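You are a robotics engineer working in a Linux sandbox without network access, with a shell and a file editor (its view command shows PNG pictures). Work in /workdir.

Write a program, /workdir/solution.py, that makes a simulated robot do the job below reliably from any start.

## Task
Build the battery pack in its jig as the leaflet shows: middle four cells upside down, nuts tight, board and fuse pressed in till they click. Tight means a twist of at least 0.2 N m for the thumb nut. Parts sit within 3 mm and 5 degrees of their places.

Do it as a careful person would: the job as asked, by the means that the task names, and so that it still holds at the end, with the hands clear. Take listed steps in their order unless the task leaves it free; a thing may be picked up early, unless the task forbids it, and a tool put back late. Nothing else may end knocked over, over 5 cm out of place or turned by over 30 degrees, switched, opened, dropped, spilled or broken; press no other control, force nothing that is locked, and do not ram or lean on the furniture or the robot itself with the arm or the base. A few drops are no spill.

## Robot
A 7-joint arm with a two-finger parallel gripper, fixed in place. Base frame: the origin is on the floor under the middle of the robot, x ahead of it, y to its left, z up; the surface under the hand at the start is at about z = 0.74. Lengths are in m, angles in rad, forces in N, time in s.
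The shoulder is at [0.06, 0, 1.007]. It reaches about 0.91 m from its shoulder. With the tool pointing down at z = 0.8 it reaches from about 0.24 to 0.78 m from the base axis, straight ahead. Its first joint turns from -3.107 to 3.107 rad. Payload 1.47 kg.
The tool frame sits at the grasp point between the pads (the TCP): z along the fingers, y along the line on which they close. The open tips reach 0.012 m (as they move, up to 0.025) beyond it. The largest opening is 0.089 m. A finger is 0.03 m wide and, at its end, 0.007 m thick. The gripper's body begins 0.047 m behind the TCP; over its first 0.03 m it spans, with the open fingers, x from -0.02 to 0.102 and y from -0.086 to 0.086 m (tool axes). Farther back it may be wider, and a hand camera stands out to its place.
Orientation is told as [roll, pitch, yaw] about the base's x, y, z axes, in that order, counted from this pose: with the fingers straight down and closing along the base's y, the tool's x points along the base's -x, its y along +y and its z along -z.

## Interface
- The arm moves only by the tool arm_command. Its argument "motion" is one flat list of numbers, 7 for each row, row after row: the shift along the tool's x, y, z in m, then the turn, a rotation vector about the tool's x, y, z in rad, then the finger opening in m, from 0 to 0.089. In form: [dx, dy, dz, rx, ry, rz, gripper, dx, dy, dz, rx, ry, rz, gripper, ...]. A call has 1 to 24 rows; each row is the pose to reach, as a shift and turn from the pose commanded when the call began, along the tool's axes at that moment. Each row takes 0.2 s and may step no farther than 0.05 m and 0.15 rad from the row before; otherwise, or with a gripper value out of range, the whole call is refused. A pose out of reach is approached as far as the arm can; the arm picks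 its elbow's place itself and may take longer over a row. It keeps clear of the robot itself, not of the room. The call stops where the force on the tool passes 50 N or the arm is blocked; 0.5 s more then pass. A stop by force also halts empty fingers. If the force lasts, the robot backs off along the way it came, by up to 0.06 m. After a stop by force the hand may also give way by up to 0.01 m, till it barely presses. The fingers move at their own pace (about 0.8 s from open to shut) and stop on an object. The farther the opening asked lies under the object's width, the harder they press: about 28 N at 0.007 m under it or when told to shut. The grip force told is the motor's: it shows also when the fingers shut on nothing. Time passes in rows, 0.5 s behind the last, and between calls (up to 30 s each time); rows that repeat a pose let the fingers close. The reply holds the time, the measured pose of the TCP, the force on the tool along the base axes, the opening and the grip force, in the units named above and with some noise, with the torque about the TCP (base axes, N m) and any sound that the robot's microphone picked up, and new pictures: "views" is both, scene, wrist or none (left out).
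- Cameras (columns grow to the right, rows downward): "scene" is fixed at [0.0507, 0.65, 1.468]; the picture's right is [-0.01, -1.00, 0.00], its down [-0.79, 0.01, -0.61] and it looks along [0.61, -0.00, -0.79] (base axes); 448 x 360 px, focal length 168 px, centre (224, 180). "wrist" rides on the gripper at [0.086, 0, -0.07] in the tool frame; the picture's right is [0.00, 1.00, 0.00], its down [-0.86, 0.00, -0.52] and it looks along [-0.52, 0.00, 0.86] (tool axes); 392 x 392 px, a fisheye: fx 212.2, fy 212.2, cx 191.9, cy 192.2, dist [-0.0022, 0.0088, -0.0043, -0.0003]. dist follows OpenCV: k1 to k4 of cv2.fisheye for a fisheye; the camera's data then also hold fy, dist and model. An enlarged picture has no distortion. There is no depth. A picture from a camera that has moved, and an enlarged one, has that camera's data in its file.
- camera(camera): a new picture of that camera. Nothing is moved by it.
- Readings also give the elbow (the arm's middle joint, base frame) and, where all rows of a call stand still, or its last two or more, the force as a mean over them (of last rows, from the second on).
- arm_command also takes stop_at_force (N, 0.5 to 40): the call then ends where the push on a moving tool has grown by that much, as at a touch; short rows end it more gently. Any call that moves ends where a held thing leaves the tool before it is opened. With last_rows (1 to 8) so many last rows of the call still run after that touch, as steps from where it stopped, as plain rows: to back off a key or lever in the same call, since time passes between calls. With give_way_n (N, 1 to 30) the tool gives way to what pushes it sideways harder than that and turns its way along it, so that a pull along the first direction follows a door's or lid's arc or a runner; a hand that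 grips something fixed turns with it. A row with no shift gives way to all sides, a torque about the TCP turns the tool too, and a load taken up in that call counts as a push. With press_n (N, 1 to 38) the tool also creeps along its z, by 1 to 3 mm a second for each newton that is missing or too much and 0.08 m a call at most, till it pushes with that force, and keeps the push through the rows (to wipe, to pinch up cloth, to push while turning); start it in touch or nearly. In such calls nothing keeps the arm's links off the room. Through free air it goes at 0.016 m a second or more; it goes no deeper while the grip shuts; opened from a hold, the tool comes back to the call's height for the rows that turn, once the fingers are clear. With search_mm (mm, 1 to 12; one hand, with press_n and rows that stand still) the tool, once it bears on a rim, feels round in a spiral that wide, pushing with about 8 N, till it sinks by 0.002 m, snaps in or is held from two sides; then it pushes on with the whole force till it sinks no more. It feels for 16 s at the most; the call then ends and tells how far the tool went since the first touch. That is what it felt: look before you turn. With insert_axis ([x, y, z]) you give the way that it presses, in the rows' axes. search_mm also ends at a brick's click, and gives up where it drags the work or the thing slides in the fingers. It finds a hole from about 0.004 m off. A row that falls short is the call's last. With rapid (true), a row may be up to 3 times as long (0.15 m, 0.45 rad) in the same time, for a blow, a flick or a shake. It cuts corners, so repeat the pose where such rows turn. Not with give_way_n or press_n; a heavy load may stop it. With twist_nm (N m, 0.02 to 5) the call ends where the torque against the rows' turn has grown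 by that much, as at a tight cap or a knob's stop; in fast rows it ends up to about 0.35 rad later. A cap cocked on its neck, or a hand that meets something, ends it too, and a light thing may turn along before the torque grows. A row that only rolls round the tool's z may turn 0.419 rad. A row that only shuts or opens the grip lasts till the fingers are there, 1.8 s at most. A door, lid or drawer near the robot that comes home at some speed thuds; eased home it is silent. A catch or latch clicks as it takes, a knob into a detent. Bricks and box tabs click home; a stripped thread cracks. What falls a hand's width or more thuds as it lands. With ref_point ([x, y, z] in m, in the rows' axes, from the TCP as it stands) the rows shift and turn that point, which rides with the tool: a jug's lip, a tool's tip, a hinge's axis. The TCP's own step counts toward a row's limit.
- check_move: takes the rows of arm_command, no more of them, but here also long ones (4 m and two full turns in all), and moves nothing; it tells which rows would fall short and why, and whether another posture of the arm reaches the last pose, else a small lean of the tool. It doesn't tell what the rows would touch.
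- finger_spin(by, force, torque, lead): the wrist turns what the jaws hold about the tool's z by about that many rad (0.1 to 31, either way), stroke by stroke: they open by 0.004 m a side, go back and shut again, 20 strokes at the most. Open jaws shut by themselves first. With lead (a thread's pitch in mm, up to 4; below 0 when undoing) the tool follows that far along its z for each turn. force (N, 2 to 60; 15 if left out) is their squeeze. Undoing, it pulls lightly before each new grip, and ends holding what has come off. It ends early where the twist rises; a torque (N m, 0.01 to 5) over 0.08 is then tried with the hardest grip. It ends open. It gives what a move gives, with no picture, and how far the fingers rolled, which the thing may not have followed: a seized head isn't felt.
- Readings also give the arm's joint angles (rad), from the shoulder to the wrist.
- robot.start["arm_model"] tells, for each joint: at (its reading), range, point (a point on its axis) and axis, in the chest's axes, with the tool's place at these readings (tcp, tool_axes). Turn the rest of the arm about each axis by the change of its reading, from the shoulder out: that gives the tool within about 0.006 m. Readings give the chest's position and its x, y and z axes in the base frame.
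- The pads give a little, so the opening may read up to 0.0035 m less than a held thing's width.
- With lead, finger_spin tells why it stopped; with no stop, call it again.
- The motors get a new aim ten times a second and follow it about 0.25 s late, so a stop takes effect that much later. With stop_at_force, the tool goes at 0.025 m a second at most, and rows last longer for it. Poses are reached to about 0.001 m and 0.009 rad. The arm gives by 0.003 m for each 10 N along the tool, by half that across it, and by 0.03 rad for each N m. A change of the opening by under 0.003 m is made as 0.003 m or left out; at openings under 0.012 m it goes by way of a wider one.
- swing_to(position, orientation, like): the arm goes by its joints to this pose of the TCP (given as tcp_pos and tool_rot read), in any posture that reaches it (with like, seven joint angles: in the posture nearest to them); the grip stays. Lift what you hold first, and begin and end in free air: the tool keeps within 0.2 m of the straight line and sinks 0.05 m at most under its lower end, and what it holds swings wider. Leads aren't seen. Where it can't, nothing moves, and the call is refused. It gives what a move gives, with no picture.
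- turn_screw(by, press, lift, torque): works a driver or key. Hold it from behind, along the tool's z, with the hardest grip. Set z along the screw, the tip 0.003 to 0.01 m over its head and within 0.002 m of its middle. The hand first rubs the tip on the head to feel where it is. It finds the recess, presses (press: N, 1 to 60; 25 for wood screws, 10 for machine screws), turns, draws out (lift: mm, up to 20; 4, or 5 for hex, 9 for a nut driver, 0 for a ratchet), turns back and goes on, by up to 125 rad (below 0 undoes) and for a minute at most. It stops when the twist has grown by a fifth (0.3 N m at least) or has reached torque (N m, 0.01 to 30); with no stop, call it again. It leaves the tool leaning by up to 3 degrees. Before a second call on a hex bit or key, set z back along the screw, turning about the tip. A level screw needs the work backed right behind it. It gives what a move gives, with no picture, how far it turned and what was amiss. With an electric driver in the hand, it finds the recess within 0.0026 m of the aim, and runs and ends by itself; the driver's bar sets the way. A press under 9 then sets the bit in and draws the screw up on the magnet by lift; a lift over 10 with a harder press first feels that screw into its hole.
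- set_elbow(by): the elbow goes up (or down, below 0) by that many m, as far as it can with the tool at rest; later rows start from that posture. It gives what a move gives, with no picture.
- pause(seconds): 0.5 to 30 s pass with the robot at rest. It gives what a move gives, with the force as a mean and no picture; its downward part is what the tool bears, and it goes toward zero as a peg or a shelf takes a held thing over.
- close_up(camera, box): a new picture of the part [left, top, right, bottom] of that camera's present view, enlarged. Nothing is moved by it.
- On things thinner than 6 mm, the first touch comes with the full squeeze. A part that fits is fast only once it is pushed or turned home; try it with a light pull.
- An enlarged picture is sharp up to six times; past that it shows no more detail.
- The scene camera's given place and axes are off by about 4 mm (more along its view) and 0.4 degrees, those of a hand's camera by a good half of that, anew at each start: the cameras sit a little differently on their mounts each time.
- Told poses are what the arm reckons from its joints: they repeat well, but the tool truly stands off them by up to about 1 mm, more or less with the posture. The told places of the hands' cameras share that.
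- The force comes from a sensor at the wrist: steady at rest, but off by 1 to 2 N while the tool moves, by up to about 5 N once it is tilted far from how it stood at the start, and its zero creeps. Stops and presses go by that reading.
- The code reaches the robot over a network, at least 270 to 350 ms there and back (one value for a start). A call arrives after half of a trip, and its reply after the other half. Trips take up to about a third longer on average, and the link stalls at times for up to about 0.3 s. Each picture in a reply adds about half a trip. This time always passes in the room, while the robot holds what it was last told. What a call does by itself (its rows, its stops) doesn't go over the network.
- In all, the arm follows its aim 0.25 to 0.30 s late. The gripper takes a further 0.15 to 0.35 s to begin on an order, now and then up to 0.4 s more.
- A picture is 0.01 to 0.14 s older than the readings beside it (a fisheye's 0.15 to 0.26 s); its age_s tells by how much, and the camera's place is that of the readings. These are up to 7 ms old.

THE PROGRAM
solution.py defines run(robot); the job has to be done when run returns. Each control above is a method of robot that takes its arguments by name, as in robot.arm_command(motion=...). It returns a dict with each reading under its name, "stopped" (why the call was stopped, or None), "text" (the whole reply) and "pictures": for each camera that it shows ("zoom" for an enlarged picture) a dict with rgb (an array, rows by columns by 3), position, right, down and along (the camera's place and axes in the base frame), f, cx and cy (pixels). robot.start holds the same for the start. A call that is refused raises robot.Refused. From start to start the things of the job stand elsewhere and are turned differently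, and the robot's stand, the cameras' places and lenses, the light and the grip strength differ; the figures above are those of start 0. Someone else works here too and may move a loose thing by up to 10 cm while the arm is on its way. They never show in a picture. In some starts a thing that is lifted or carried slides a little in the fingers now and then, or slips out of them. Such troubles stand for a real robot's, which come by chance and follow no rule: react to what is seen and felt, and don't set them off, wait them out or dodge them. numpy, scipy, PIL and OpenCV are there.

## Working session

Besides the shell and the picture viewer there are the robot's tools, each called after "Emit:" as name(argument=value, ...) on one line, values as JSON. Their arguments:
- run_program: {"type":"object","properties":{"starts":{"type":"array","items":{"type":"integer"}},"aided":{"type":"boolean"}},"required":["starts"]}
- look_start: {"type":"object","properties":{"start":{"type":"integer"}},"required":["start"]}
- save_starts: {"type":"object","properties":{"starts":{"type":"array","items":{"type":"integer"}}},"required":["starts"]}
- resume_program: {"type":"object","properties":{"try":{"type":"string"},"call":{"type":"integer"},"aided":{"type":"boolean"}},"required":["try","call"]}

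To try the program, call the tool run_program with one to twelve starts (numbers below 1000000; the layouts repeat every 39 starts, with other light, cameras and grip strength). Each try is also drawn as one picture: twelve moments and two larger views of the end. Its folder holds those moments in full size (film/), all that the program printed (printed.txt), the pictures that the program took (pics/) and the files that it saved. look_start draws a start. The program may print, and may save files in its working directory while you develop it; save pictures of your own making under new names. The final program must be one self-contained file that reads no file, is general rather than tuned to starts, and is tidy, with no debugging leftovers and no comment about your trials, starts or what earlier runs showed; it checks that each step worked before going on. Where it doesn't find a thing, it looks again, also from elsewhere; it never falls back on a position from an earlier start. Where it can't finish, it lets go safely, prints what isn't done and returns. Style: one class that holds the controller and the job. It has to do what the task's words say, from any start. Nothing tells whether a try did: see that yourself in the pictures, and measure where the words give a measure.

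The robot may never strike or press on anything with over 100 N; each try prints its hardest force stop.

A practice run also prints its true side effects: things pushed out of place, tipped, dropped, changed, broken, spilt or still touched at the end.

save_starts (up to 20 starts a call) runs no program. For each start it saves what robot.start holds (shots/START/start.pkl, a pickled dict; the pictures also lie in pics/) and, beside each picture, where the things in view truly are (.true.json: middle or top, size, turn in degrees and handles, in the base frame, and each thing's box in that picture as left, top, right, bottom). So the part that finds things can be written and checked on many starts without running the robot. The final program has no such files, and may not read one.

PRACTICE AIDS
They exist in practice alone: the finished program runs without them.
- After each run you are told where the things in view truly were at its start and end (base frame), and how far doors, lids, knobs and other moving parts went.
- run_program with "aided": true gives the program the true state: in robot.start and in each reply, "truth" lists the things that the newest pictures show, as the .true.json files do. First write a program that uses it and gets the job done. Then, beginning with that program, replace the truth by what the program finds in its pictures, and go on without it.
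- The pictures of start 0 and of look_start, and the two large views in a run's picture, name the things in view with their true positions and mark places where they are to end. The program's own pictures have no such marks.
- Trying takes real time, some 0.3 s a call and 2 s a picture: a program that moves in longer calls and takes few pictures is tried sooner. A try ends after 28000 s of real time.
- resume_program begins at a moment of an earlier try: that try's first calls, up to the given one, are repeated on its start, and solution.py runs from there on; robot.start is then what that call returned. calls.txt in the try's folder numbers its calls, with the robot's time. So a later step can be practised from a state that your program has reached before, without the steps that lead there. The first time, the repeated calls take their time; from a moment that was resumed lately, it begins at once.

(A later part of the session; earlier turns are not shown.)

```bash
cd /workdir && cat lg.sh && ./lg.sh 60.141 440 500 | cut -c1-260
```

```text
#!/bin/bash
# lg.sh RUN FROM TO : compact log
python3 - "$@" <<'P'
import sys,re,ast; sys.path.insert(0,'/workdir/dev')
from show import rundir
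import numpy as np
a,b=int(sys.argv[2]),int(sys.argv[3]); on=False
for l in open(rundir(sys.argv[1])+'/log.txt'):
    if l[0]=='#':
        if on and 'cell' not in l: print(l.rstrip())
        continue
    n,name,rest=l.split(' ',2); on=a<=int(n)<=b
    if not on: continue
    o,r=rest.split(' -> '); r=ast.literal_eval(r.strip()); o=ast.literal_eval(o)
    if 'tcp_pos' not in r: print(n,name); continue
    op=o.pop('last',[None])[-1]
    for k in ('position','orientation','like','insert_axis'): o.pop(k,None)
    print(n,name[:5],''.join(f'{k[:7]}={v} ' for k,v in o.items()),'op',op,r['tcp_pos'],np.degrees(r['tool_rot']).round().astype(int).tolist(),'F',r['contact_force'],'gap',r['finger_gap'],(r.get('stopped') or '')[:60].replace('stopped in row','STOP').replace('the force on the tool ',''),r.get('heard',''))
P
440 arm_c rows=3  op 0.044 [0.0398, 0.512, 0.8269] [0, 50, -60] F [0.1, 0.4, 0.9] gap 0.0559  
441 camera
442 pause seconds=0.5  op None [0.0389, 0.5112, 0.8268] [0, 50, -60] F [0.0, 0.5, 0.8] gap 0.0559  
443 close_up
444 arm_c rows=2  op 0.044 [0.0383, 0.5105, 0.7964] [0, 50, -60] F [0.0, 0.2, 0.7] gap 0.0559  
445 arm_c stop_at=3 rows=17  op 0.044 [0.0391, 0.5115, 0.7667] [0, 50, -60] F [-0.2, 0.7, 1.7] gap 0.0559 STOP 17: changed by as much  
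446 arm_c rows=1  op 0.066 [0.0385, 0.5107, 0.7667] [0, 50, -60] F [-0.2, 0.4, 1.6] gap 0.066  
447 arm_c rows=2  op 0.066 [0.039, 0.5105, 0.7867] [0, 50, -60] F [0.0, 0.6, 1.5] gap 0.066  
448 arm_c rows=4  op 0.066 [0.0388, 0.5108, 0.8991] [0, 50, -60] F [0.1, 0.2, 1.6] gap 0.066  
449 arm_c rows=1  op 0.089 [0.0388, 0.5107, 0.899] [0, 50, -60] F [-0.1, 0.4, 1.5] gap 0.0888  
450 camera
451 swing  op None [0.0376, 0.5131, 0.8907] [0, 15, -60] F [-0.2, 0.1, 1.6] gap 0.0888  
452 arm_c rows=1  op 0.089 [0.0375, 0.5137, 0.8676] [0, 15, -60] F [-0.3, 0.1, 1.6] gap 0.0888  
453 camera
454 pause seconds=0.5  op None [0.0375, 0.5136, 0.8678] [0, 15, -60] F [-0.2, 0.2, 1.6] gap 0.0888  
455 close_up
456 arm_c rows=1  op 0.089 [0.0373, 0.5127, 0.8906] [0, 15, -60] F [-0.4, 0.2, 1.3] gap 0.0888  
457 swing  op None [0.0366, 0.5152, 0.8866] [0, 0, 120] F [-0.3, 0.1, 1.8] gap 0.0888  
458 arm_c rows=3  op 0.089 [0.036, 0.5154, 0.8232] [0, 0, 120] F [-0.3, 0.2, 1.6] gap 0.0888  
459 camera
460 pause seconds=0.5  op None [0.0361, 0.5155, 0.8237] [0, 0, 120] F [-0.2, 0.2, 1.7] gap 0.0888  
461 close_up
462 arm_c rows=5  op 0.069 [0.0359, 0.5163, 0.7932] [0, 0, 120] F [-0.3, -0.1, 1.5] gap 0.0688  
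463 arm_c stop_at=6 rows=11  op 0.069 [0.0359, 0.5162, 0.763] [0, 0, 120] F [-0.2, 0.1, 1.7] gap 0.0688  
464 arm_c rows=1  op 0.044 [0.0359, 0.5161, 0.7632] [0, 0, 120] F [-0.7, 0.1, 1.5] gap 0.0559  
465 arm_c rows=4  op 0.044 [0.0362, 0.5157, 0.7891] [0, 0, 120] F [-0.2, 0.2, 0.7] gap 0.0559  
466 arm_c rows=4  op 0.044 [0.0359, 0.5155, 0.8988] [0, 0, 120] F [-0.5, 0.2, 1.1] gap 0.0559  
467 swing  op None [0.3967, 0.3817, 0.8987] [0, 0, 135] F [-0.2, 0.0, 0.8] gap 0.0559  
468 arm_c rows=1  op 0.044 [0.3962, 0.3821, 0.8747] [0, 0, 135] F [-0.3, 0.2, 0.6] gap 0.0559  
469 pause seconds=0.5  op None [0.396, 0.382, 0.8746] [0, 0, 135] F [-0.2, 0.3, 0.8] gap 0.0559  
470 close_up
471 arm_c rows=6  op 0.044 [0.396, 0.3822, 0.8724] [0, 0, 135] F [-0.1, 0.4, 1.2] gap 0.0559  
472 arm_c rows=6  op 0.044 [0.3958, 0.3813, 0.8717] [0, 0, 135] F [-0.3, -0.1, 0.7] gap 0.0559  
473 arm_c stop_at=5 rows=13  op 0.044 [0.3958, 0.3814, 0.8359] [0, 0, 135] F [-0.1, 0.5, 0.9] gap 0.0559  
474 arm_c rows=1  op 0.062 [0.3958, 0.3814, 0.8362] [0, 0, 135] F [-0.1, 0.2, 1.5] gap 0.0619  
475 arm_c rows=2  op 0.062 [0.3954, 0.3811, 0.8561] [0, 0, 135] F [-0.7, 0.1, 1.2] gap 0.0619  
476 arm_c rows=2  op 0.062 [0.3956, 0.3809, 0.8959] [0, 0, 135] F [-0.4, 0.0, 1.2] gap 0.0619  
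477 pause seconds=0.5  op None [0.3957, 0.3805, 0.8963] [0, 0, 135] F [-0.2, 0.1, 1.5] gap 0.0619  
478 close_up
479 swing  op None [0.2955, 0.2728, 0.8954] [0, 0, 125] F [-0.1, 0.2, 1.6] gap 0.0619  
480 arm_c rows=3  op 0.062 [0.2955, 0.2722, 0.8312] [0, 0, 125] F [-0.3, -0.1, 1.6] gap 0.0619  
481 camera
482 pause seconds=0.5  op None [0.2956, 0.2726, 0.8317] [0, 0, 125] F [-0.3, 0.1, 1.7] gap 0.0619  
483 close_up
484 arm_c rows=5  op 0.015 [0.295, 0.2731, 0.8016] [0, 0, 125] F [-0.2, -0.1, 1.7] gap 0.0151  
485 arm_c stop_at=6 rows=10  op 0.015 [0.2953, 0.2729, 0.7717] [0, 0, 125] F [-0.2, 0.3, 1.5] gap 0.0151  
486 arm_c rows=1  op 0.0 [0.2953, 0.2729, 0.7717] [0, 0, 125] F [-0.1, 0.3, 1.6] gap 0.0  
487 arm_c rows=1  op 0.015 [0.2953, 0.2729, 0.7717] [0, 0, 125] F [-0.1, 0.4, 1.6] gap 0.0149  
488 arm_c rows=2  op 0.015 [0.2951, 0.2728, 0.8315] [0, 0, 125] F [-0.3, 0.2, 1.6] gap 0.0149  
489 arm_c rows=3  op 0.015 [0.295, 0.2726, 0.9002] [0, 0, 125] F [-0.4, 0.0, 1.5] gap 0.0149  
490 arm_c rows=1  op 0.089 [0.2952, 0.2728, 0.9001] [0, 0, 125] F [-0.4, 0.1, 1.5] gap 0.0888  
491 camera
# gone long copper strip 2.00 [0.295 0.273 0.74 ] 125
# new long copper strip 1.00 [0.336 0.327 0.74 ] 123
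492 arm_c rows=3  op 0.089 [0.3004, 0.266, 0.9393] [0, 15, 125] F [-0.3, 0.5, 1.2] gap 0.0888  
493 camera
494 swing  op None [0.2673, 0.3134, 0.9321] [0, 0, -55] F [-0.3, 0.3, 1.4] gap 0.0888  
495 camera
496 swing  op None [0.2551, 0.2452, 0.9316] [0, 0, 35] F [0.0, 0.5, 1.5] gap 0.0888  
497 camera
498 swing  op None [0.3341, 0.326, 0.8896] [0, 10, -147] F [-0.2, 0.4, 1.5] gap 0.0888  
499 arm_c rows=2  op 0.089 [0.3346, 0.3266, 0.8314] [0, 10, -147] F [-0.3, 0.3, 1.5] gap 0.0888  
500 camera
```

View /workdir/runs/060_start141/film.png

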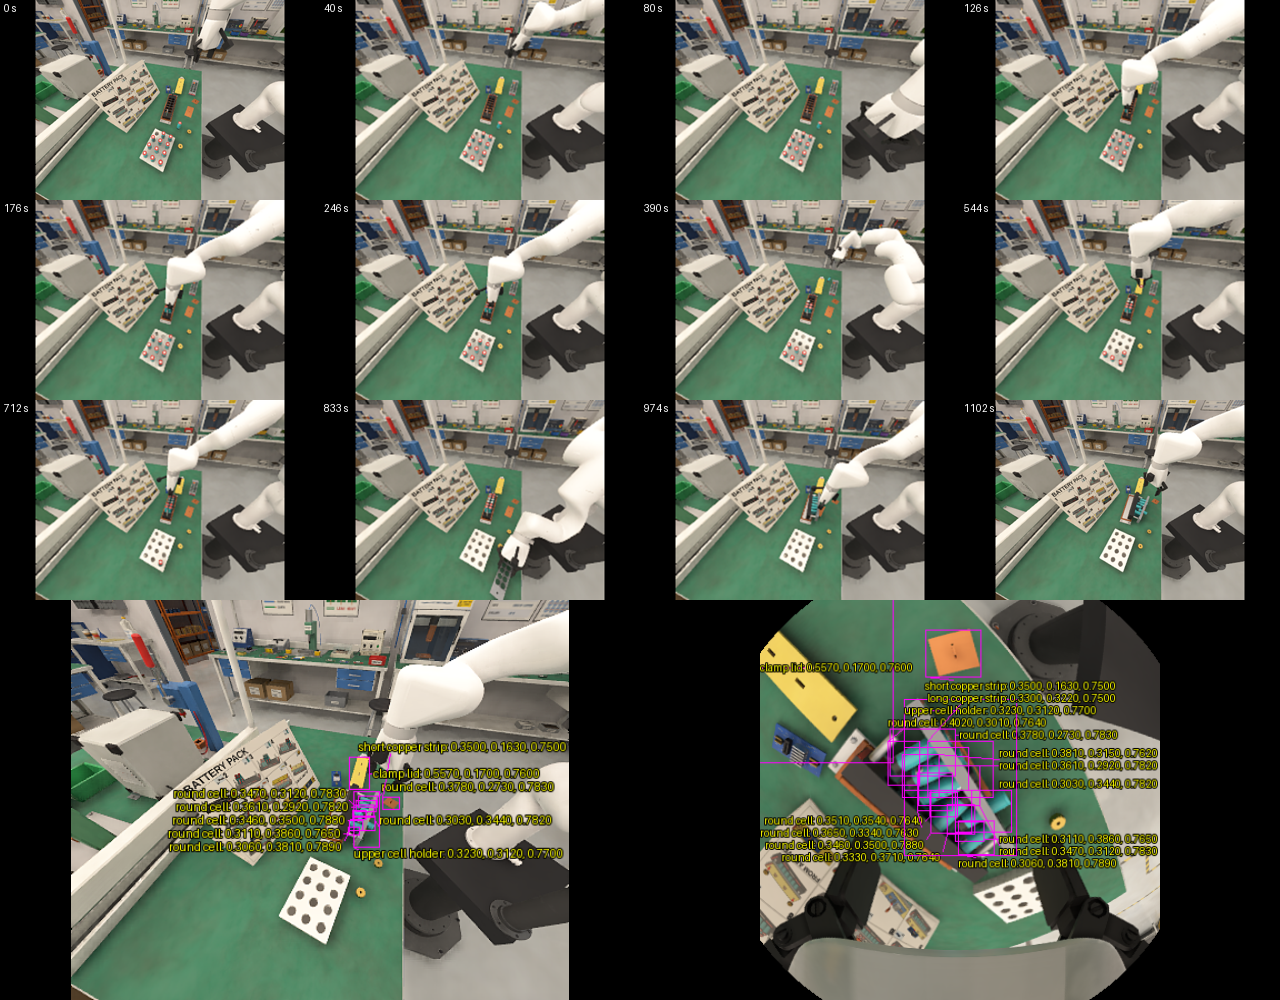

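```bash
cd /workdir && ./lg.sh 60.141 498 530 | cut -c1-260; grep -n "" runs/060_start141/dbg.txt | tail -30 | cut -c1-200
```

```text
498 swing  op None [0.3341, 0.326, 0.8896] [0, 10, -147] F [-0.2, 0.4, 1.5] gap 0.0888  
499 arm_c rows=2  op 0.089 [0.3346, 0.3266, 0.8314] [0, 10, -147] F [-0.3, 0.3, 1.5] gap 0.0888  
500 camera
501 pause seconds=0.5  op None [0.3344, 0.3265, 0.8315] [0, 10, -147] F [-0.3, 0.2, 1.5] gap 0.0888  
502 close_up
503 arm_c rows=2  op 0.089 [0.3339, 0.3263, 0.8898] [0, 10, -147] F [-0.4, 0.4, 1.4] gap 0.0888  
504 swing  op None [0.3401, 0.3199, 0.894] [0, 54, -57] F [-0.3, 0.6, 1.6] gap 0.0888  
505 arm_c rows=3  op 0.089 [0.3398, 0.3196, 0.8316] [0, 54, -57] F [-0.4, 0.7, 2.2] gap 0.0888  
506 camera
507 pause seconds=0.5  op None [0.3397, 0.3195, 0.8319] [0, 54, -57] F [-0.3, 0.5, 2.1] gap 0.0888  
508 close_up
509 arm_c rows=5  op 0.015 [0.3559, 0.3136, 0.8292] [6, 54, -53] F [-0.9, 0.1, -0.7] gap 0.0144 STOP 5: passed its limit at  
510 arm_c stop_at=6 rows=21  op 0.015 [0.3531, 0.3145, 0.8203] [5, 54, -54] F [-1.8, -0.7, 3.3] gap 0.0144 STOP 6: changed by as much a 
511 arm_c stop_at=3 rows=17  op 0.015 [0.3532, 0.3141, 0.8187] [4, 54, -54] F [-1.9, -0.8, 3.7] gap 0.0144 STOP 3: changed by as much a 
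512 arm_c rows=1  op 0.015 [0.3532, 0.3142, 0.8188] [4, 54, -54] F [-1.6, -0.6, 3.8] gap 0.0149  
513 arm_c rows=2  op 0.015 [0.3531, 0.3148, 0.8782] [4, 54, -54] F [-0.4, 0.8, 1.6] gap 0.0144  
514 arm_c rows=1  op 0.015 [0.353, 0.3152, 0.9021] [4, 54, -54] F [-0.4, 0.7, 1.9] gap 0.0144  
515 arm_c rows=1  op 0.089 [0.3531, 0.3149, 0.9012] [4, 54, -54] F [-0.4, 0.5, 1.8] gap 0.0888  
516 camera
517 swing  op None [0.3314, 0.334, 0.9399] [0, 15, -58] F [-0.3, 0.5, 1.5] gap 0.0888  
518 camera
519 swing  op None [0.3622, 0.2862, 0.9319] [0, 0, 122] F [-0.1, 0.3, 1.6] gap 0.0888  
520 camera
521 swing  op None [0.2938, 0.3008, 0.9321] [0, 0, 32] F [-0.3, 0.3, 1.6] gap 0.0888  
522 camera
523 swing  op None [0.3333, 0.326, 0.8895] [0, 10, -147] F [-0.2, 0.4, 1.7] gap 0.0888  
524 arm_c rows=2  op 0.089 [0.3338, 0.3259, 0.8309] [0, 10, -147] F [-0.2, 0.3, 1.9] gap 0.0888  
525 camera
# gone long copper strip 2.00 [0.335 0.327 0.74 ] 123
526 arm_c rows=2  op 0.089 [0.3339, 0.3258, 0.8898] [0, 10, -147] F [-0.3, 0.5, 1.6] gap 0.0888  
527 arm_c rows=1  op 0.089 [0.3341, 0.3259, 0.8894] [0, 10, -147] F [0.0, 0.2, 1.6] gap 0.0888  
528 camera
529 arm_c rows=2  op 0.089 [0.3419, 0.3312, 0.9393] [0, 15, -147] F [-0.3, 0.0, 1.1] gap 0.0888  
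530 camera
21:== step 9 cell 9 call 319 t 604.5 cpu 68
22:   insert cell drop 0.012 probe 0 0 short -0.0004
23:== step 10 cell 10 call 340 t 644.8 cpu 70
24:   insert cell drop 0.012 probe 0 0 short -0.0004
25:== step 11 cell 11 call 361 t 680.5 cpu 71
26:   insert cell drop 0.012 probe 0 0 short -0.0003
27:== step 12 cell 12 call 382 t 715.6 cpu 72
28:   insert cell drop 0.012 probe 0 0 short 0.0003
29:== step 13 upper cell holder call 403 t 753.9 cpu 73
30:   tumbled 421 [[0.12, 0.588, 0.8, 0.529], [0.135, -0.808, 0.574, 0.019], [0.984, 0.039, -0.176, 0.754]] 0.00020600804340073354
31:  [433] arm_command [0.6448, -0.0423, 0.8808] F [-0.5, 0.7, 0.5] gap 0.0559 {'heard': 'thud, thud'}
32:upper cell holder: there is no room to take the fuse
33:   insert upper cell holder drop 0.0 probe 0 0 short -0.0002
34:  [478] sits upper cell holder share 0.99 change [-0.2  0.2  0.1] [-0.  -0.  -0.1] at [0.3956 0.3821 0.8201] | vs upper cell h [-0.4  0.1  1.1] tilt 0
35:== step 14 long strip call 478 t 886.1 cpu 81
36:long strip: the fingers didn't close on the long copper strip
37:  [509] arm_command [0.3559, 0.3136, 0.8292] F [-0.9, 0.1, -0.7] gap 0.0144 {'stopped': 'stopped in row 5: the force on the tool passed its limit at 60 N (the readi'}
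38:long strip: the fingers didn't get down to the long copper strip
39:   perched 522 long copper strip 0.76 [0.335 0.327 0.75 ] [-0.01 -0.01  1.  ]
40:long strip: the long copper strip isn't where it was
41:long strip: the long copper strip isn't where it was
42:long strip: the long copper strip isn't where it was
43:  [568] arm_command [0.3448, 0.3205, 0.8733] F [-0.4, 1.0, 1.5] gap 0.0156 {'stopped': 'stopped in row 2: the held thing left the tool; the commanded pose is now t'}
44:long strip: the arm didn't get where it should: stopped in row 2: the held thing left the tool; the commanded pose is now the measured one
45:   perched 577 long copper strip 0.43 [0.341 0.186 0.751] [ 0.   -0.01  1.  ]
46:  [582] measure long copper strip share 0.24 change [-3.4 -1.5 -0. ] [ 0.  -0.   0.2] at [0.3317 0.3257 0.75  ] | vs long copper  [1.7 3.7 0. ] tilt 0
47:long strip: the long copper strip doesn't look like one from near by
48:   perched 591 long copper strip 0.81 [0.457 0.339 0.769] [0.06 0.04 1.  ]
49:== end call 591 t 1101.0 cpu 109
50:   cells 0
```

```bash
cd /workdir && cat src/2_parts.py
```

```text
# ---------------------------------------------------------------- the parts
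#
# A part has marks (points, with the colours that they show) to find it by, and edges to measure it
# by. An edge point is a row: place, tangent, outward direction and the colour step that is expected
# from outside to inside (ANY where it isn't known). All sizes here are in mm.

MAT, GREY, DARK, RED, ORANGE, YELLOW, BLUE, TEAL, OTHER = (1 << k for k in range(9))
ANY = np.zeros(3)
BRIGHTER = np.ones(3) / 3
REDDER = np.array([1.0, -0.6, -0.4])
BLUER = np.array([0.0, -1.0, 1.0])
PALER = np.array([0.0, 0.4, 0.6])

POCKETS = [(x, y) for x in np.arange(-62.5, 63, 25) for y in (12.5, -12.5)]
STUDS = (-96, 96)


def but(colours):
    return 511 & ~colours


def circle(radius, z, count=8):
    return np.c_[radius * np.cos(turns(count)), radius * np.sin(turns(count)), np.full(count, z)] * MM


def border(hx, hy, z, nx, ny):
    return np.vstack([grid(np.linspace(-hx, hx, nx), (-hy, hy), [z]),
                      grid((-hx, hx), np.linspace(-hy, hy, ny + 2)[1:-1], [z])])


def edge_rows(points, tangent, outward, step):
    return np.hstack([np.broadcast_to(v, points.shape) for v in (points * MM, tangent, outward, step)])


def line(a, b, outward, step, count):
    a, b = np.array(a, float), np.array(b, float)
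    points = a + np.outer(np.arange(1, count + 1) / (count + 1), b - a)
    return edge_rows(points, (b - a) / norm(b - a), outward, step)


def ring(x, y, z, radius, step, count=16):
    out = circle(1 / MM, 0, count)
    return edge_rows(out * radius + [x, y, z], np.cross([0, 0, 1], out), out, step)


def rect(x0, x1, y0, y1, z, step, nx, ny):
    return np.vstack([line((x0, y0, z), (x1, y0, z), (0, -1, 0), step, nx),
                      line((x0, y1, z), (x1, y1, z), (0, 1, 0), step, nx),
                      line((x0, y0, z), (x0, y1, z), (-1, 0, 0), step, ny),
                      line((x1, y0, z), (x1, y1, z), (1, 0, 0), step, ny)])


def outline(low, high, eye, step, counts):
    """The edges of a block that stand against the background; counts for those along x, y and z."""
    ends, rows = np.array([low, high], float), [np.zeros((0, 12))]
    for k in np.nonzero(counts)[0]:
        i, j = (k + 1) % 3, (k + 2) % 3
        for si, sj in ((0, 0), (0, 1), (1, 0), (1, 1)):
            a, b, out = ends[0].copy(), ends[1].copy(), np.zeros(3)
            a[i] = b[i] = ends[si, i]
            a[j] = b[j] = ends[sj, j]
            out[i], out[j] = 2 * si - 1, 2 * sj - 1
            if ((eye - a)[i] * out[i] > 0) != ((eye - a)[j] * out[j] > 0):
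                rows.append(line(a, b, out, step, counts[k]))
    return np.vstack(rows)


def flanks(x, y, z0, z1, radius, eye, step, count):
    """The two lines along which an upright cylinder stands against the background."""
    way = eye[:2] - [x, y]
    if norm(way) < 1.5 * radius:
        return np.zeros((0, 12))
    angles = np.arctan2(way[1], way[0]) + np.array([-1, 1]) * np.arccos(radius / norm(way))
    outs = np.c_[np.cos(angles), np.sin(angles), [0, 0]]
    return np.vstack([line(o * radius + [x, y, z0], o * radius + [x, y, z1], o, step, count) for o in outs])


def facing(rows, eye):
    return rows[((eye * MM - rows[:, :3]) * rows[:, 6:9]).sum(1) > 0]


def jig_edges(eye):
    rows = [rect(104, 111, -26, 26, 25.8, REDDER, 2, 14)]
    rows += [ring(x, y, 25.8, 12.1, -BRIGHTER, 12) for x, y in POCKETS]
    for k, x in zip((-1, 1), STUDS):
        rows += [flanks(x, 0, 68, 90, 2.9, eye, ANY, 6), ring(x, 0, 62.8, 5.9, ANY, 12),
                 line((-105, 28 * k, 25.8), (105, 28 * k, 25.8), (0, k, 0), ANY, 20)]
    return rows


def cell_end(z, plus):
    if plus:
        return [ring(0, 0, z, 9.55, REDDER, 24), ring(0, 0, z, 4.3, PALER, 12)]
    return [ring(0, 0, z, 9.75, ANY, 20), ring(0, 0, z, 8, BRIGHTER, 16)]


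def cell_edges(eye):
    band = facing(ring(0, 0, 9.65, 10.45, PALER, 20), eye)
    band[:, 6:9] = 0, 0, -1
    rows = [flanks(0, 0, 2, 68, 10.45, eye, ANY, 14), band]
    for z, plus, seen in ((69.6, True, eye[2] > 80), (0.4, False, eye[2] < -10)):
        rows += cell_end(z, plus) if seen else [facing(ring(0, 0, z, 10.3, ANY, 24), eye)]
    return rows


def upper_edges(eye):
    return [outline((-112, -28, 0), (112, 28, 14), eye, ANY, (24, 8, 0)),
            rect(104, 111, -26, 26, 14, REDDER, 2, 12),
            rect(-75, 23.8, -25, 25, 14, ANY, 10, 8), rect(26.2, 75, -25, 25, 14, ANY, 5, 8),
            *[ring(x, 0, 14, 3.55, ANY, 10) for x in STUDS]]


def strip_edges(eye, half):
    rows = [rect(-half, half, -23.9, 23.9, 1.4, REDDER, int(half / 2), 12)]
    if abs(eye[1]) > 0.1 * eye[2]:
        y = np.sign(eye[1])
        rows += [line((-5.5, y, 20), (5.5, y, 20), (0, 0, 1), -BRIGHTER, 8),
                 line((8 * y, y, 4), (8 * y, y, 17), (y, 0, 0), -BRIGHTER, 6),
                 line((-8 * y, y, 4), (-8 * y, y, 17), (-y, 0, 0), -BRIGHTER, 6)]
    return rows


def lid_edges(eye):
    return [outline((-112, -28, 0), (112, 28, 5), eye, ANY, (24, 8, 0)),
            rect(105, 111, -26, 26, 5, np.array([0, -1, 0]), 2, 12),
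            *[rect(x - 9.6, x + 9.6, -2.6, 2.6, 5, ANY, 6, 2) for x in (-25, 50)],
            *[ring(x, 0, 5, 3.55, ANY, 10) for x in STUDS]]


def nut_edges(eye):
    slope = eye[2] / norm(eye)
    rows = [ring(0, 0, 15 * (slope > 0), 3.35, ANY, 14)] if abs(slope) > 0.15 else []
    if slope > 0.6:
        return rows + [ring(0, 0, 15, 12.1, ANY, 28)]
    hub = facing(ring(0, 0, 0, 7.5, ANY, 20), eye)
    if slope < -0.6:
        return rows + [hub, ring(0, 0, 4, 12.1, ANY, 28)]
    hub = hub[~hides(box(-12, 12, -12, 12, 4, 15), eye * MM, hub[:, :3])]
    return rows + [hub, flanks(0, 0, 4, 15, 12.9, eye, ANY, 5),
                   *[facing(ring(0, 0, z, 12.3, ANY, 28), eye) for z in (4.1, 14.9)]]


def board_edges(eye):
    rows = [outline((-52, -22, 4), (52, 22, 5.6), eye, BLUER, (22, 10, 0))]
    rows += [line((-23, 13.1 * k, 18.8), (1, 13.1 * k, 18.8), (0, k, 0), BRIGHTER, 6) for k in (-1, 1)]
    rows += [rect(x - 8, x + 8, y - 0.8, y + 0.8, 10.8, np.array([1, 0, -0.3]), 4, 1)
             for x in (-37.5, 37.5) for y in (-3.5, 3.5)]
    return rows


def fuse_edges(eye):
    body = outline((-1.95, -9.15, 6.7), (1.95, 9.15, 14), eye, REDDER, (0, 10 * (eye[2] > 6), 4))
    head = outline((-2.7, -9.4, 16.7), (2.7, 9.4, 19.08), eye, REDDER, (0, 6, 0))
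    rows = [body[body[:, 8] <= 0], head[head[:, 8] > 0]]
    for y in (-4.6, 4.6):
        blade = outline((-0.3, y - 2.65, 0), (0.3, y + 2.65, 6.5), eye, ANY, (0, 5, 3))
        blade = blade[blade[:, 8] <= 0]
        rows.append(blade[~hides(box(-2.1, 2.1, -9.3, 9.3, 6.5, 19), eye * MM, blade[:, :3])])
    return rows


def socket_edges(eye):
    near = np.sign(eye[0])
    rows = [outline((-5, -12, -2.7), (5, 12, 6.5), eye, ANY, (0, 0, 6))]
    for k in (-1, 1):
        rows += [line((5 * k, -7.5, 6.5), (5 * k, 7.5, 6.5), (k, 0, 0), BRIGHTER * k * near, 8),
                 line((1.8 * k, -7.5, 6.5), (1.8 * k, 7.5, 6.5), (k, 0, 0), -BRIGHTER, 6),
                 line((-5, 8.8 * k, 6.5), (5, 8.8 * k, 6.5), (0, k, 0), -BRIGHTER, 4)]
    return rows


def leaflet_edges(eye):
    return [line((-215, 0, 2), (215, 0, 2), (0, -1, 0), BRIGHTER, 30),
            *[line((215 * k, 0, 2), (215 * k, 70, 133), (k, 0, 0), BRIGHTER, 10) for k in (-1, 1)]]


def part(name, edges, solids, marks, symmetry=1, rest=np.eye(4), grasps=(), rough=(), sure=0.74):
    """A kind of thing, resting in one way.

    symmetry is the number of equal turns about its z (0 where it is round), and rest its pose over
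    the surface. Its grasps serve to put it into the pack, the rough ones only to move it about.
    It counts as seen where its marks agree with a picture by a share of sure.
    """
    points = np.vstack([skin(solid, 0.011) for solid in solids])
    return SimpleNamespace(name=name, edges=edges, solids=solids, marks=marks, symmetry=symmetry, rest=rest,
                           grasps=list(grasps), rough=list(rough), sure=sure, skin=points,
                           corners=np.array(list(product(*zip(points.min(0), points.max(0))))))


def strip(name, half):
    return part(name, lambda eye: strip_edges(eye, half),
                [box(-half, half, -24, 24, 0, 1.5), box(-8, 8, -1, 1, 0, 20)],
                [(border(half - 4, 20, 1.5, int(half / 5), 3), ORANGE),
                 (grid((-half - 4, half + 4), (-16, -8, 0, 8, 16), [1.5]), but(ORANGE)),
                 (grid(np.linspace(6 - half, half - 6, 6), (-28, 28), [1.5]), but(ORANGE))], 2,
                grasps=top_grasps(2, 7, leans=TILTS),
                rough=top_grasps(2, 5, leans=FAR) + top_grasps(16, 4, leans=TILTS + FAR, frame=CROSSWISE)
                + top_grasps(16, 4, leans=product((0, 15, -15, 30), (8, -8, 15, -15)), frame=CROSSWISE))


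def cell(name, marks, **more):
    return part(name, cell_edges, [box(-10.5, 10.5, -10.5, 10.5, 0, 70, 10.5)], marks, 0, **more)


def tipped_nut(rest, grasps):
    """A nut that doesn't stand on its hub. Its grasps serve to turn it over by a quarter."""
    return part(NUT.name, nut_edges, NUT.solids, NUT.marks, 0, rest, grasps,
                top_grasps(26, 2, leans=TILTS + FAR, frame=inv(rest)))


TILTS = [(tilt, 0) for tilt in (0, 10, -10, 20, -20, 30)]
FAR = [(38, 0), (46, 0), (54, 0)]
ROLLS = [(tilt, roll) for roll in (4, -4, 8, -8) for tilt in (0, 12, -12, 24)]
CROSSWISE = pose(yaw=np.pi / 2)
UPSIDE_DOWN = pose(z=0.07, yaw=np.pi) @ pitch(180)
CELL_LYING = pose(z=0.0105) @ LYING @ pose(z=-0.035)
FUSE_LYING = pose(z=0.0022) @ pitch(87.5) @ pose(z=-0.012)
ON_EDGE = pose(z=0.013) @ pitch(-90) @ pose(z=-0.0095)
ON_HEAD = pose(z=0.015, yaw=np.pi) @ pitch(180)
BAND = grid([-9], (-5.5, -2, 2, 5.5), (3, 6.5))
PLUS_END = [slant_grasp(21, tilt, 61, 7) for tilt in (60, 50, 65)]
TO_LAY = [slant_grasp(21, 45, 64, 7)]
TO_TIP = [top_grasps(56, 1.5, (0, 20, -20), [heading], [(50, 0)]) for heading in (0, np.pi)]
MINUS_END = [slant_grasp(21, tilt, 61, 7, UPSIDE_DOWN) for tilt in (60, 50, 65)]

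LEAFLET = part("leaflet", leaflet_edges,
               [box(-218, 218, 0.53 * z - 1, 160, z, z + np.clip(z, 7.5, 30))
                for z in (0, 7.5, 15, *range(30, 270, 30))],
               [(grid(np.linspace(-190, 190, 9), [4], [8]), GREY),
                (np.vstack([grid((-207, 207), [0.53 * z], [z]) for z in (15, 35, 55, 75)]), GREY),
                (grid(np.linspace(-200, 200, 11), [-14], [0]), MAT),
                (np.vstack([grid((-230, 230), [0.53 * z - 4], [z]) for z in (5, 20, 35)]), MAT)])
JIG = part("jig", jig_edges,
           [box(-140, 140, -40, 40, -8, 5), box(-120, 120, -37, 37, 0, 12), box(-112, 112, -28, 28, 0, 26),
            *[box(x - 6, x + 6, -6, 6, 0, 63, 6) for x in STUDS],
            *[box(x - 3, x + 3, -3, 3, 0, 93, 3) for x in STUDS]],
           [(grid([107.5], (-20, -14, 14, 20), [26]), RED),
            (grid((-104, -84, 84), (-20, -14, 14, 20), [26]), DARK),
            (grid((-132, 132), (-14, -7, 7, 14), [0]), GREY | YELLOW),
            (grid((-90, -45, 0, 45, 90), (-56, 56), [5]), but(DARK))], rest=pose(z=0.008), sure=0.6)
TRAY = part("tray", lambda eye: [outline((-87, -66, 0), (87, 66, 21), eye, BRIGHTER, (20, 16, 0))],
            [box(-87, 87, -66, 66, 0, 21)],
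            [(border(82, 61, 21, 7, 4), GREY | TEAL | RED), (grid((-42, 0, 42), (-21, 21), [21]), but(MAT)),
             (grid((-98, 98), (-40, -20, 0, 20, 40), [10]), but(GREY)),
             (grid((-60, -30, 0, 30, 60), (-77, 77), [10]), but(GREY))], 2, sure=0.7)
REST = part("lid rest", lambda eye: [outline((-90, -20, -18), (150, 20, 0), eye, BRIGHTER, (24, 6, 0))],
            [box(-90, 150, -20, 20, -18, 0), box(115, 150, -20, 20, 0, 8)],
            [(grid(np.linspace(-84, 144, 12), (-14, 0, 14), [0]), GREY),
             (grid(np.linspace(-80, 140, 8), (-26, 26), [-5]), but(GREY)),
             (grid((-98, 158), (-10, 0, 10), [-5]), but(GREY))], rest=pose(z=0.018))
CELL = cell("cell", [(circle(6.5, 70), RED), (circle(13.5, 70), but(RED)), (grid([0], [0], (20, 35, 50)), but(MAT))],
            grasps=top_grasps(21, 59, headings=[0]) + top_grasps(21, 56, headings=[0], leans=TILTS[1::2]),
            rough=top_grasps(21, 52, headings=[0], leans=FAR), sure=0.9)
LYING_CELL = cell("lying cell", [(grid([-9], (-5, 0, 5), (63, 59, 13)), TEAL), (BAND, DARK),
                                 (grid([-10], [0], np.linspace(20, 52, 5)), TEAL | DARK | GREY),
                                 (np.vstack([grid([0], (-15, 15), (6, 20, 35, 50, 64)), grid([0], (-4, 4), (-9, 79))]),
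                                  but(TEAL))],
                  rest=CELL_LYING, grasps=PLUS_END + MINUS_END,
                  rough=top_grasps(21, 3, (0, 20, -20), leans=TILTS + ROLLS + FAR, frame=inv(CELL_LYING))
                  + top_grasps(70, 3, (0, 7, -7, 12, -12), leans=TILTS + FAR, frame=inv(CELL_LYING) @ CROSSWISE))
UPPER = part("upper cell holder", upper_edges,
             [box(-112, 112, -28, 28, 0, 9.2), *[box(-112, 112, y, y + 3, 0, 14) for y in (-28, 25)],
              *[box(*ends, -28, 28, 0, 14) for ends in ((-112, -75), (23.8, 26.2), (75, 112))]],
             [(grid([107.5], (-20, -10, 0, 10, 20), [14]), RED),
              (grid((-106, -85, 85), (-21, -12, 12, 21), [14]), GREY),
              (grid((-50, -25, 0, 50), [0], [9]), GREY), (border(121, 37, 7, 8, 2), but(GREY))],
             grasps=top_grasps(56, 2, (0, 20, -20, 40, -40), leans=TILTS[:3] + ROLLS),
             rough=top_grasps(56, 2, (60, -60, 85, -85), leans=TILTS + ROLLS))
LID = part("clamp lid", lid_edges, [box(-112, 112, -28, 28, 0, 5)],
           [(grid([108], (-20, -10, 0, 10, 20), [5]), RED | ORANGE),
            (grid(np.linspace(-106, 96, 8), (-21, 21), [5]), YELLOW), (border(119, 35, 3, 8, 2), but(YELLOW))],
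           grasps=top_grasps(56, -3, (0, 20, -20, 40, -40)) + top_grasps(56, 0.8, (0, 20, -20))
           + top_grasps(56, -6, (0, 30, -30), leans=TILTS[1:3] + ROLLS),
           rough=top_grasps(56, 0.8, (50, -50, 80, -80), leans=TILTS + ROLLS))
BOARD = part("circuit board", board_edges,
             [box(-52, 52, -22, 22, 0, 5.6), box(-23, 1, -13.1, 13.1, 0, 18.8), box(11, 21, -12, 12, 0, 14.8)],
             [(np.vstack([grid((-47, -36, 36, 47), (-17, 17), [5.6]), grid((-48, 48), (-10, 10), [5.6])]), BLUE),
              (grid((-19, -11, -3), (-9, 0, 9), [17]), GREY), (grid([16], (-8, -3, 3, 8), [14.8]), DARK),
              (border(57, 27, 4, 6, 2), but(BLUE))],
             grasps=top_grasps(26.2, 8, [-11], leans=TILTS),
             rough=top_grasps(26.2, 7.5, [-11], leans=FAR + ROLLS)
             + [grasp for along, heading in ((-10, 0), (10, np.pi))
                for grasp in top_grasps(44, 7.5, [along], [heading], FAR[1:], pose(-0.001) @ CROSSWISE)])
LONG_STRIP, SHORT_STRIP = strip("long copper strip", 48.2), strip("short copper strip", 23.2)
NUT = part("thumb nut", nut_edges, [box(-13, 13, -13, 13, 0, 15, 13)],
           [(np.vstack([circle(8.5, 15, 10), circle(4, 15)]), YELLOW), (circle(17, 15, 12), but(YELLOW))], 0,
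           grasps=top_grasps(26, 4, headings=[0]), rough=top_grasps(26, 2, headings=[0], leans=TILTS[1:] + FAR),
           sure=0.85)
NUT_ON_EDGE = tipped_nut(ON_EDGE, [slant_grasp(26, 66, 0.5, -1.5, LYING), slant_grasp(26, 62, 2.5, -1.5, LYING)])
NUT_ON_HEAD = tipped_nut(ON_HEAD, [slant_grasp(26, 66, 0, -1, ON_HEAD @ LYING)])
FUSE = part("fuse", fuse_edges, [box(-2.8, 2.8, -9.6, 9.6, 6.5, 19), box(-0.4, 0.4, -7.3, 7.3, 0, 6.5)],
            [(grid([-2], (-6.5, 0, 6.5), (9, 12.5, 16.5)), ORANGE), (grid([0], (-4.6, 4.6), (1.8, 3.6)), GREY),
             (grid([0], (-14, 14), (9, 12.5, 16)), but(ORANGE | RED)),
             (grid([0], (-5, 5), (1.5, 24)), but(ORANGE | RED))],
            2, FUSE_LYING, [slant_grasp(19, tilt, 15.3, 1.6) for tilt in (62, 57)],
            top_grasps(19, 0.8, (1, 9, -7), leans=TILTS[:1], frame=inv(FUSE_LYING))
            + top_grasps(19, 0.8, [1], leans=TILTS[1:] + FAR, frame=inv(FUSE_LYING), deep=4), sure=0.9)
PACK = part("finished pack", None, [box(-112, 112, -28, 28, 0, 98)], [])
SOCKET = part("fuse socket", socket_edges, [box(-5, 5, -12, 12, -2.7, 6.5)], [])
FUSE_BODY = np.array([2.4, 9.3, 6.2]) * MM
TUMBLED = part("tumbled fuse", lambda eye: [np.zeros((0, 12))], [box(-8, 8, -8, 8, -6, 6, 8)],
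               [(circle(2.5, 0, 6), ORANGE), (circle(18, 0, 16), but(ORANGE | RED))], 1, pose(z=0.009), sure=0.95)

# Things are sought in this order: what may hide or carry another comes first.
SOUGHT = [LEAFLET, JIG, TRAY, CELL, UPPER, LID, REST, BOARD, LYING_CELL, LONG_STRIP, SHORT_STRIP, NUT, FUSE, TUMBLED]
```

```bash
cd /workdir && cat src/1_geom.py
```

```text
"""Builds the battery pack in its jig, in the order of the leaflet.

The parts are found by colour in the wrist camera's pictures and then measured by fitting their
edges. Poses are 4 x 4 matrices in the base frame. A part's frame has z up as the part sits in the
pack, x towards the pack's red end and its origin in the middle of its foot.
"""
import re
from contextlib import contextmanager, suppress
from functools import lru_cache
from itertools import chain, product, takewhile
from types import SimpleNamespace

import cv2
import numpy as np
from numpy.linalg import inv, norm
from scipy.ndimage import gaussian_filter, map_coordinates
from scipy.spatial.transform import Rotation

MM = 0.001
TABLE = 0.74
OPEN = 0.089
FINGERS_DOWN = np.diag([-1.0, 1.0, -1.0])
STRAIGHT_ELBOW = 0.4
MAST = np.array([-0.11, 0.19])


# ---------------------------------------------------------------- geometry

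def twist(v):
    """The pose that shifts by v[:3] and turns by the rotation vector v[3:]."""
    T = np.eye(4)
    T[:3, :3] = cv2.Rodrigues(np.array(v[3:], float))[0]
    T[:3, 3] = v[:3]
    return T


def untwist(T):
    return np.r_[T[:3, 3], Rotation.from_matrix(T[:3, :3]).as_rotvec()]


def pose(x=0.0, y=0.0, z=0.0, yaw=0.0):
    return twist([x, y, z, 0, 0, yaw])


def pitch(degrees):
    return twist([0, 0, 0, 0, np.radians(degrees), 0])


def raised(T, by):
    return pose(z=by) @ T


def apply(T, points):
    return np.asarray(points) @ T[:3, :3].T + T[:3, 3]


def wrap(angle):
    return (angle + np.pi) % (2 * np.pi) - np.pi


def yaw_of(T):
    """The way that a frame's x points, told by its y, which stays level when it is tilted."""
    return np.arctan2(-T[0, 1], T[1, 1])


def upright(T):
    return abs(T[2, 2]) > 0.9


def angle_between(A, B):
    return np.arccos(np.clip(((A[:3, :3] * B[:3, :3]).sum() - 1) / 2, -1, 1))


def apart(A, B):
    return norm(A[:2, 3] - B[:2, 3])


def tool_pose(x, y, z, heading, tilt=0.0):
    """Fingers down and the camera towards heading; a tilt (degrees) lifts the camera's side."""
    return pose(x, y, z, heading + np.pi) @ pitch(180 + tilt)


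def heading_of(tool):
    return wrap(yaw_of(tool) + np.pi)


def turns(count):
    return np.arange(count) * 2 * np.pi / count


def grid(xs, ys, zs):
    return np.array(list(product(xs, ys, zs)), float) * MM


def box(x0, x1, y0, y1, z0, z1, rounding=0.0):
    """A solid, given in mm: its middle, half sizes and the radius of its upright edges, in m."""
    low, high = np.array([x0, y0, z0]) * MM, np.array([x1, y1, z1]) * MM
    return (low + high) / 2, (high - low) / 2, rounding * MM


def distance_to(solid, points):
    middle, half, rounding = solid
    q = np.abs(points - middle) - half
    x, y, z = q[:, 0] + rounding, q[:, 1] + rounding, q[:, 2]
    side = np.hypot(np.maximum(x, 0), np.maximum(y, 0)) + np.minimum(np.maximum(x, y), 0) - rounding
    return np.hypot(np.maximum(side, 0), np.maximum(z, 0)) + np.minimum(np.maximum(side, z), 0)


def away_from(thing, points):
    """The least distance of these points from a thing."""
    return min(distance_to(solid, apply(inv(thing.pose), points)).min() for solid in thing.part.solids)


def hides(solid, eye, points):
    """Which of the points the solid hides from the eye."""
    middle, half, rounding = solid
    half = half - np.array([rounding, rounding, 0]) * 0.15
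    way = points - eye + 1e-12
    a, b = (middle - half - eye) / way, (middle + half - eye) / way
    enter, leave = np.minimum(a, b).max(-1), np.maximum(a, b).min(-1)
    return (enter < leave) & (enter > 0) & (enter < 1 - MM / norm(way, axis=-1))


def skin(solid, spacing):
    """Points spread over a solid's faces."""
    middle, half, _ = solid
    axes = [np.linspace(-h, h, int(np.ceil(2 * h / spacing)) + 1) for h in half]
    points = np.stack(np.meshgrid(*axes), -1).reshape(-1, 3)
    return points[(np.abs(points) > half - 1e-9).any(1)] + middle


# ---------------------------------------------------------------- the hand

def tip_of(gap):
    """How far the fingertips, which swing on links, reach beyond the TCP at this opening."""
    return np.sqrt(0.055 ** 2 - (gap / 2 - 0.009) ** 2) - 0.030


def hand_solids(gap):
    """The fingers (first four), their links and the gripper's body, in the tool frame."""
    h, t = gap / 2 / MM, tip_of(gap) / MM
    solids = []
    for width, thick, z0, z1 in ((15, 7, t - 18, t), (16, 11, t - 40, t - 18),
                                 (18, 24, t - 58, t - 40), (20, 42, -77, t - 58)):
        solids += [box(-width, width, h, h + thick, z0, z1), box(-width, width, -h - thick, -h, z0, z1)]
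    return solids + [box(-22, 22, -50, 50, -77, -42), box(-38, 38, -55, 55, -170, -52)]


@lru_cache(maxsize=None)
def hand_skin(gap):
    """Points on the fingers, and points on the rest of the hand, its camera and the wrist."""
    solids = hand_solids(gap)
    rest = [skin(s, 0.011) for s in solids[4:-1]]
    rest += [skin(s, 0.016) for s in (solids[-1], box(55, 104, -28, 28, -120, -55))]
    rest += [skin(box(-45, 45, -45, 45, -210, -170), 0.03), skin(box(-62, 62, -70, 70, -300, -210), 0.04)]
    return np.vstack([skin(s, 0.004) for s in solids[:4]]), np.vstack(rest)


def top_grasps(width, height, alongs=(0,), headings=(0, np.pi), leans=((0, 0),), frame=np.eye(4), deep=10):
    """Grasps from above, with the fingers' lowest point at this height in a frame of the part (mm).

    A grasp is the tool's pose in the part's frame and the width between the pads. A lean is a tilt
    and a roll, in degrees. The pads' lowest mm, by deep, are centred on the place along the frame's x.
    """
    grasps, tip = [], tip_of(width * MM) / MM
    for (tilt, roll), along, heading in product(leans, alongs, headings):
        tool = tool_pose(0, 0, 0, heading, tilt) @ twist([0, 0, 0, np.radians(roll), 0, 0])
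        pad = apply(tool, grid(range(-15, 16), [0], tip - np.arange(20)))
        middle = pad[pad[:, 2] < pad[:, 2].min() + deep * MM].mean(0)
        lowest = apply(tool, grid((-15, 15), (-width / 2, width / 2), [tip]))[:, 2].min()
        shift = np.array([along, 0, height]) * MM - [*middle[:2], lowest]
        grasps.append(SimpleNamespace(tool=frame @ pose(*shift) @ tool, width=width * MM))
    return grasps


def slant_grasp(width, tilt, height, depth, frame=np.eye(4)):
    """A grasp by one corner of the fingers, which allows a quarter turn between lying and standing.

    With the part LYING, the tool has this tilt, and the corner is its lowest point: at this height
    on the part's z axis and by depth below it (mm).
    """
    tool = tool_pose(0, 0, 0, np.pi if tilt > 0 else 0, tilt)
    corner = apply(tool, [-np.sign(tilt) * 0.015, 0, tip_of(width * MM)])
    shift = np.array([height, 0, -depth]) * MM - corner
    return SimpleNamespace(tool=frame @ inv(LYING) @ pose(*shift) @ tool, width=width * MM)


def fingertips_at(point, heading, tilt=0):
    """The tool's pose at which the shut fingers' lowest edge is at this point."""
    tool = tool_pose(0, 0, 0, heading, tilt)
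    return pose(*point - apply(tool, [-np.sign(tilt) * 0.015, 0, tip_of(0)])) @ tool


LYING = pitch(90)


# ---------------------------------------------------------------- the arm

def arm_of(start):
    """The arm's joints and its tool, in the base frame, at the readings of the arm's model."""
    model, chest, tool = start["arm_model"], pose(*start["chest position"]), np.eye(4)
    chest[:3, :3] = Rotation.from_matrix(np.transpose(start["chest axes"])).as_matrix()
    tool[:3, :3], tool[:3, 3] = Rotation.from_matrix(np.transpose(model["tool_axes"])).as_matrix(), model["tcp"]
    return SimpleNamespace(at=np.array(model["at"]), range=np.array(model["range"]), tool=chest @ tool,
                           points=apply(chest, model["point"]), axes=model["axis"] @ chest[:3, :3].T)


def forward(arm, joints):
    """The tool's pose at these joint angles, and a point and the direction of each joint's axis."""
    T, points, axes = np.eye(4), [], []
    for point, axis, angle in zip(arm.points, arm.axes, joints - arm.at):
        points.append(apply(T, point))
        axes.append(T[:3, :3] @ axis)
        step = twist([0, 0, 0, *axis * angle])
        step[:3, 3] = point - step[:3, :3] @ point
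        T = T @ step
    return T @ arm.tool, np.array(points), np.array(axes)


def posture(arm, tool):
    """Joint angles for a pose: elbow up, well within their ranges and clear of the robot's mast; else None."""
    wrist = apply(tool, [0, 0, -0.25]) - arm.points[1]
    if norm(wrist) > 0.74 or norm(wrist[:2]) < 0.2:
        return None
    azimuth = np.arctan2(wrist[1], wrist[0])
    joints = np.array([azimuth, 0.1, 0, 1.9, 0, 1.1, wrap(azimuth - heading_of(tool))])
    for round_ in range(40):
        reached, points, axes = forward(arm, joints)
        error = np.r_[tool[:3, 3] - reached[:3, 3], 0.3 * untwist(tool @ inv(reached))[3:]]
        J = np.r_[np.cross(axes, reached[:3, 3] - points).T, 0.3 * axes.T]
        solve = J.T @ inv(J @ J.T + 1e-4 * np.eye(6))
        ease = -joints * [0, 0, 0.5, 0, 0.1, 0, 0] * (round_ < 25)
        step = solve @ (error - J @ ease) + ease
        joints += step * min(1, 0.4 / (np.abs(step).max() + 1e-9))
        joints[6] = wrap(joints[6])
        if np.abs(step).max() < 0.003:
            break
    within = (joints > arm.range[:, 0] + 0.15).all() and (joints < arm.range[:, 1] - 0.15).all()
    elbow_up = abs(joints[2]) < 0.6 and joints[3] > STRAIGHT_ELBOW + 0.25
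    links = np.vstack([np.linspace(points[3], points[5], 8), np.linspace(points[6], tool[:3, 3], 5)])
    clear = norm(links[:, :2] - MAST, axis=1).min() > 0.11
    return joints if norm(error) < MM and within and elbow_up and clear else None
```

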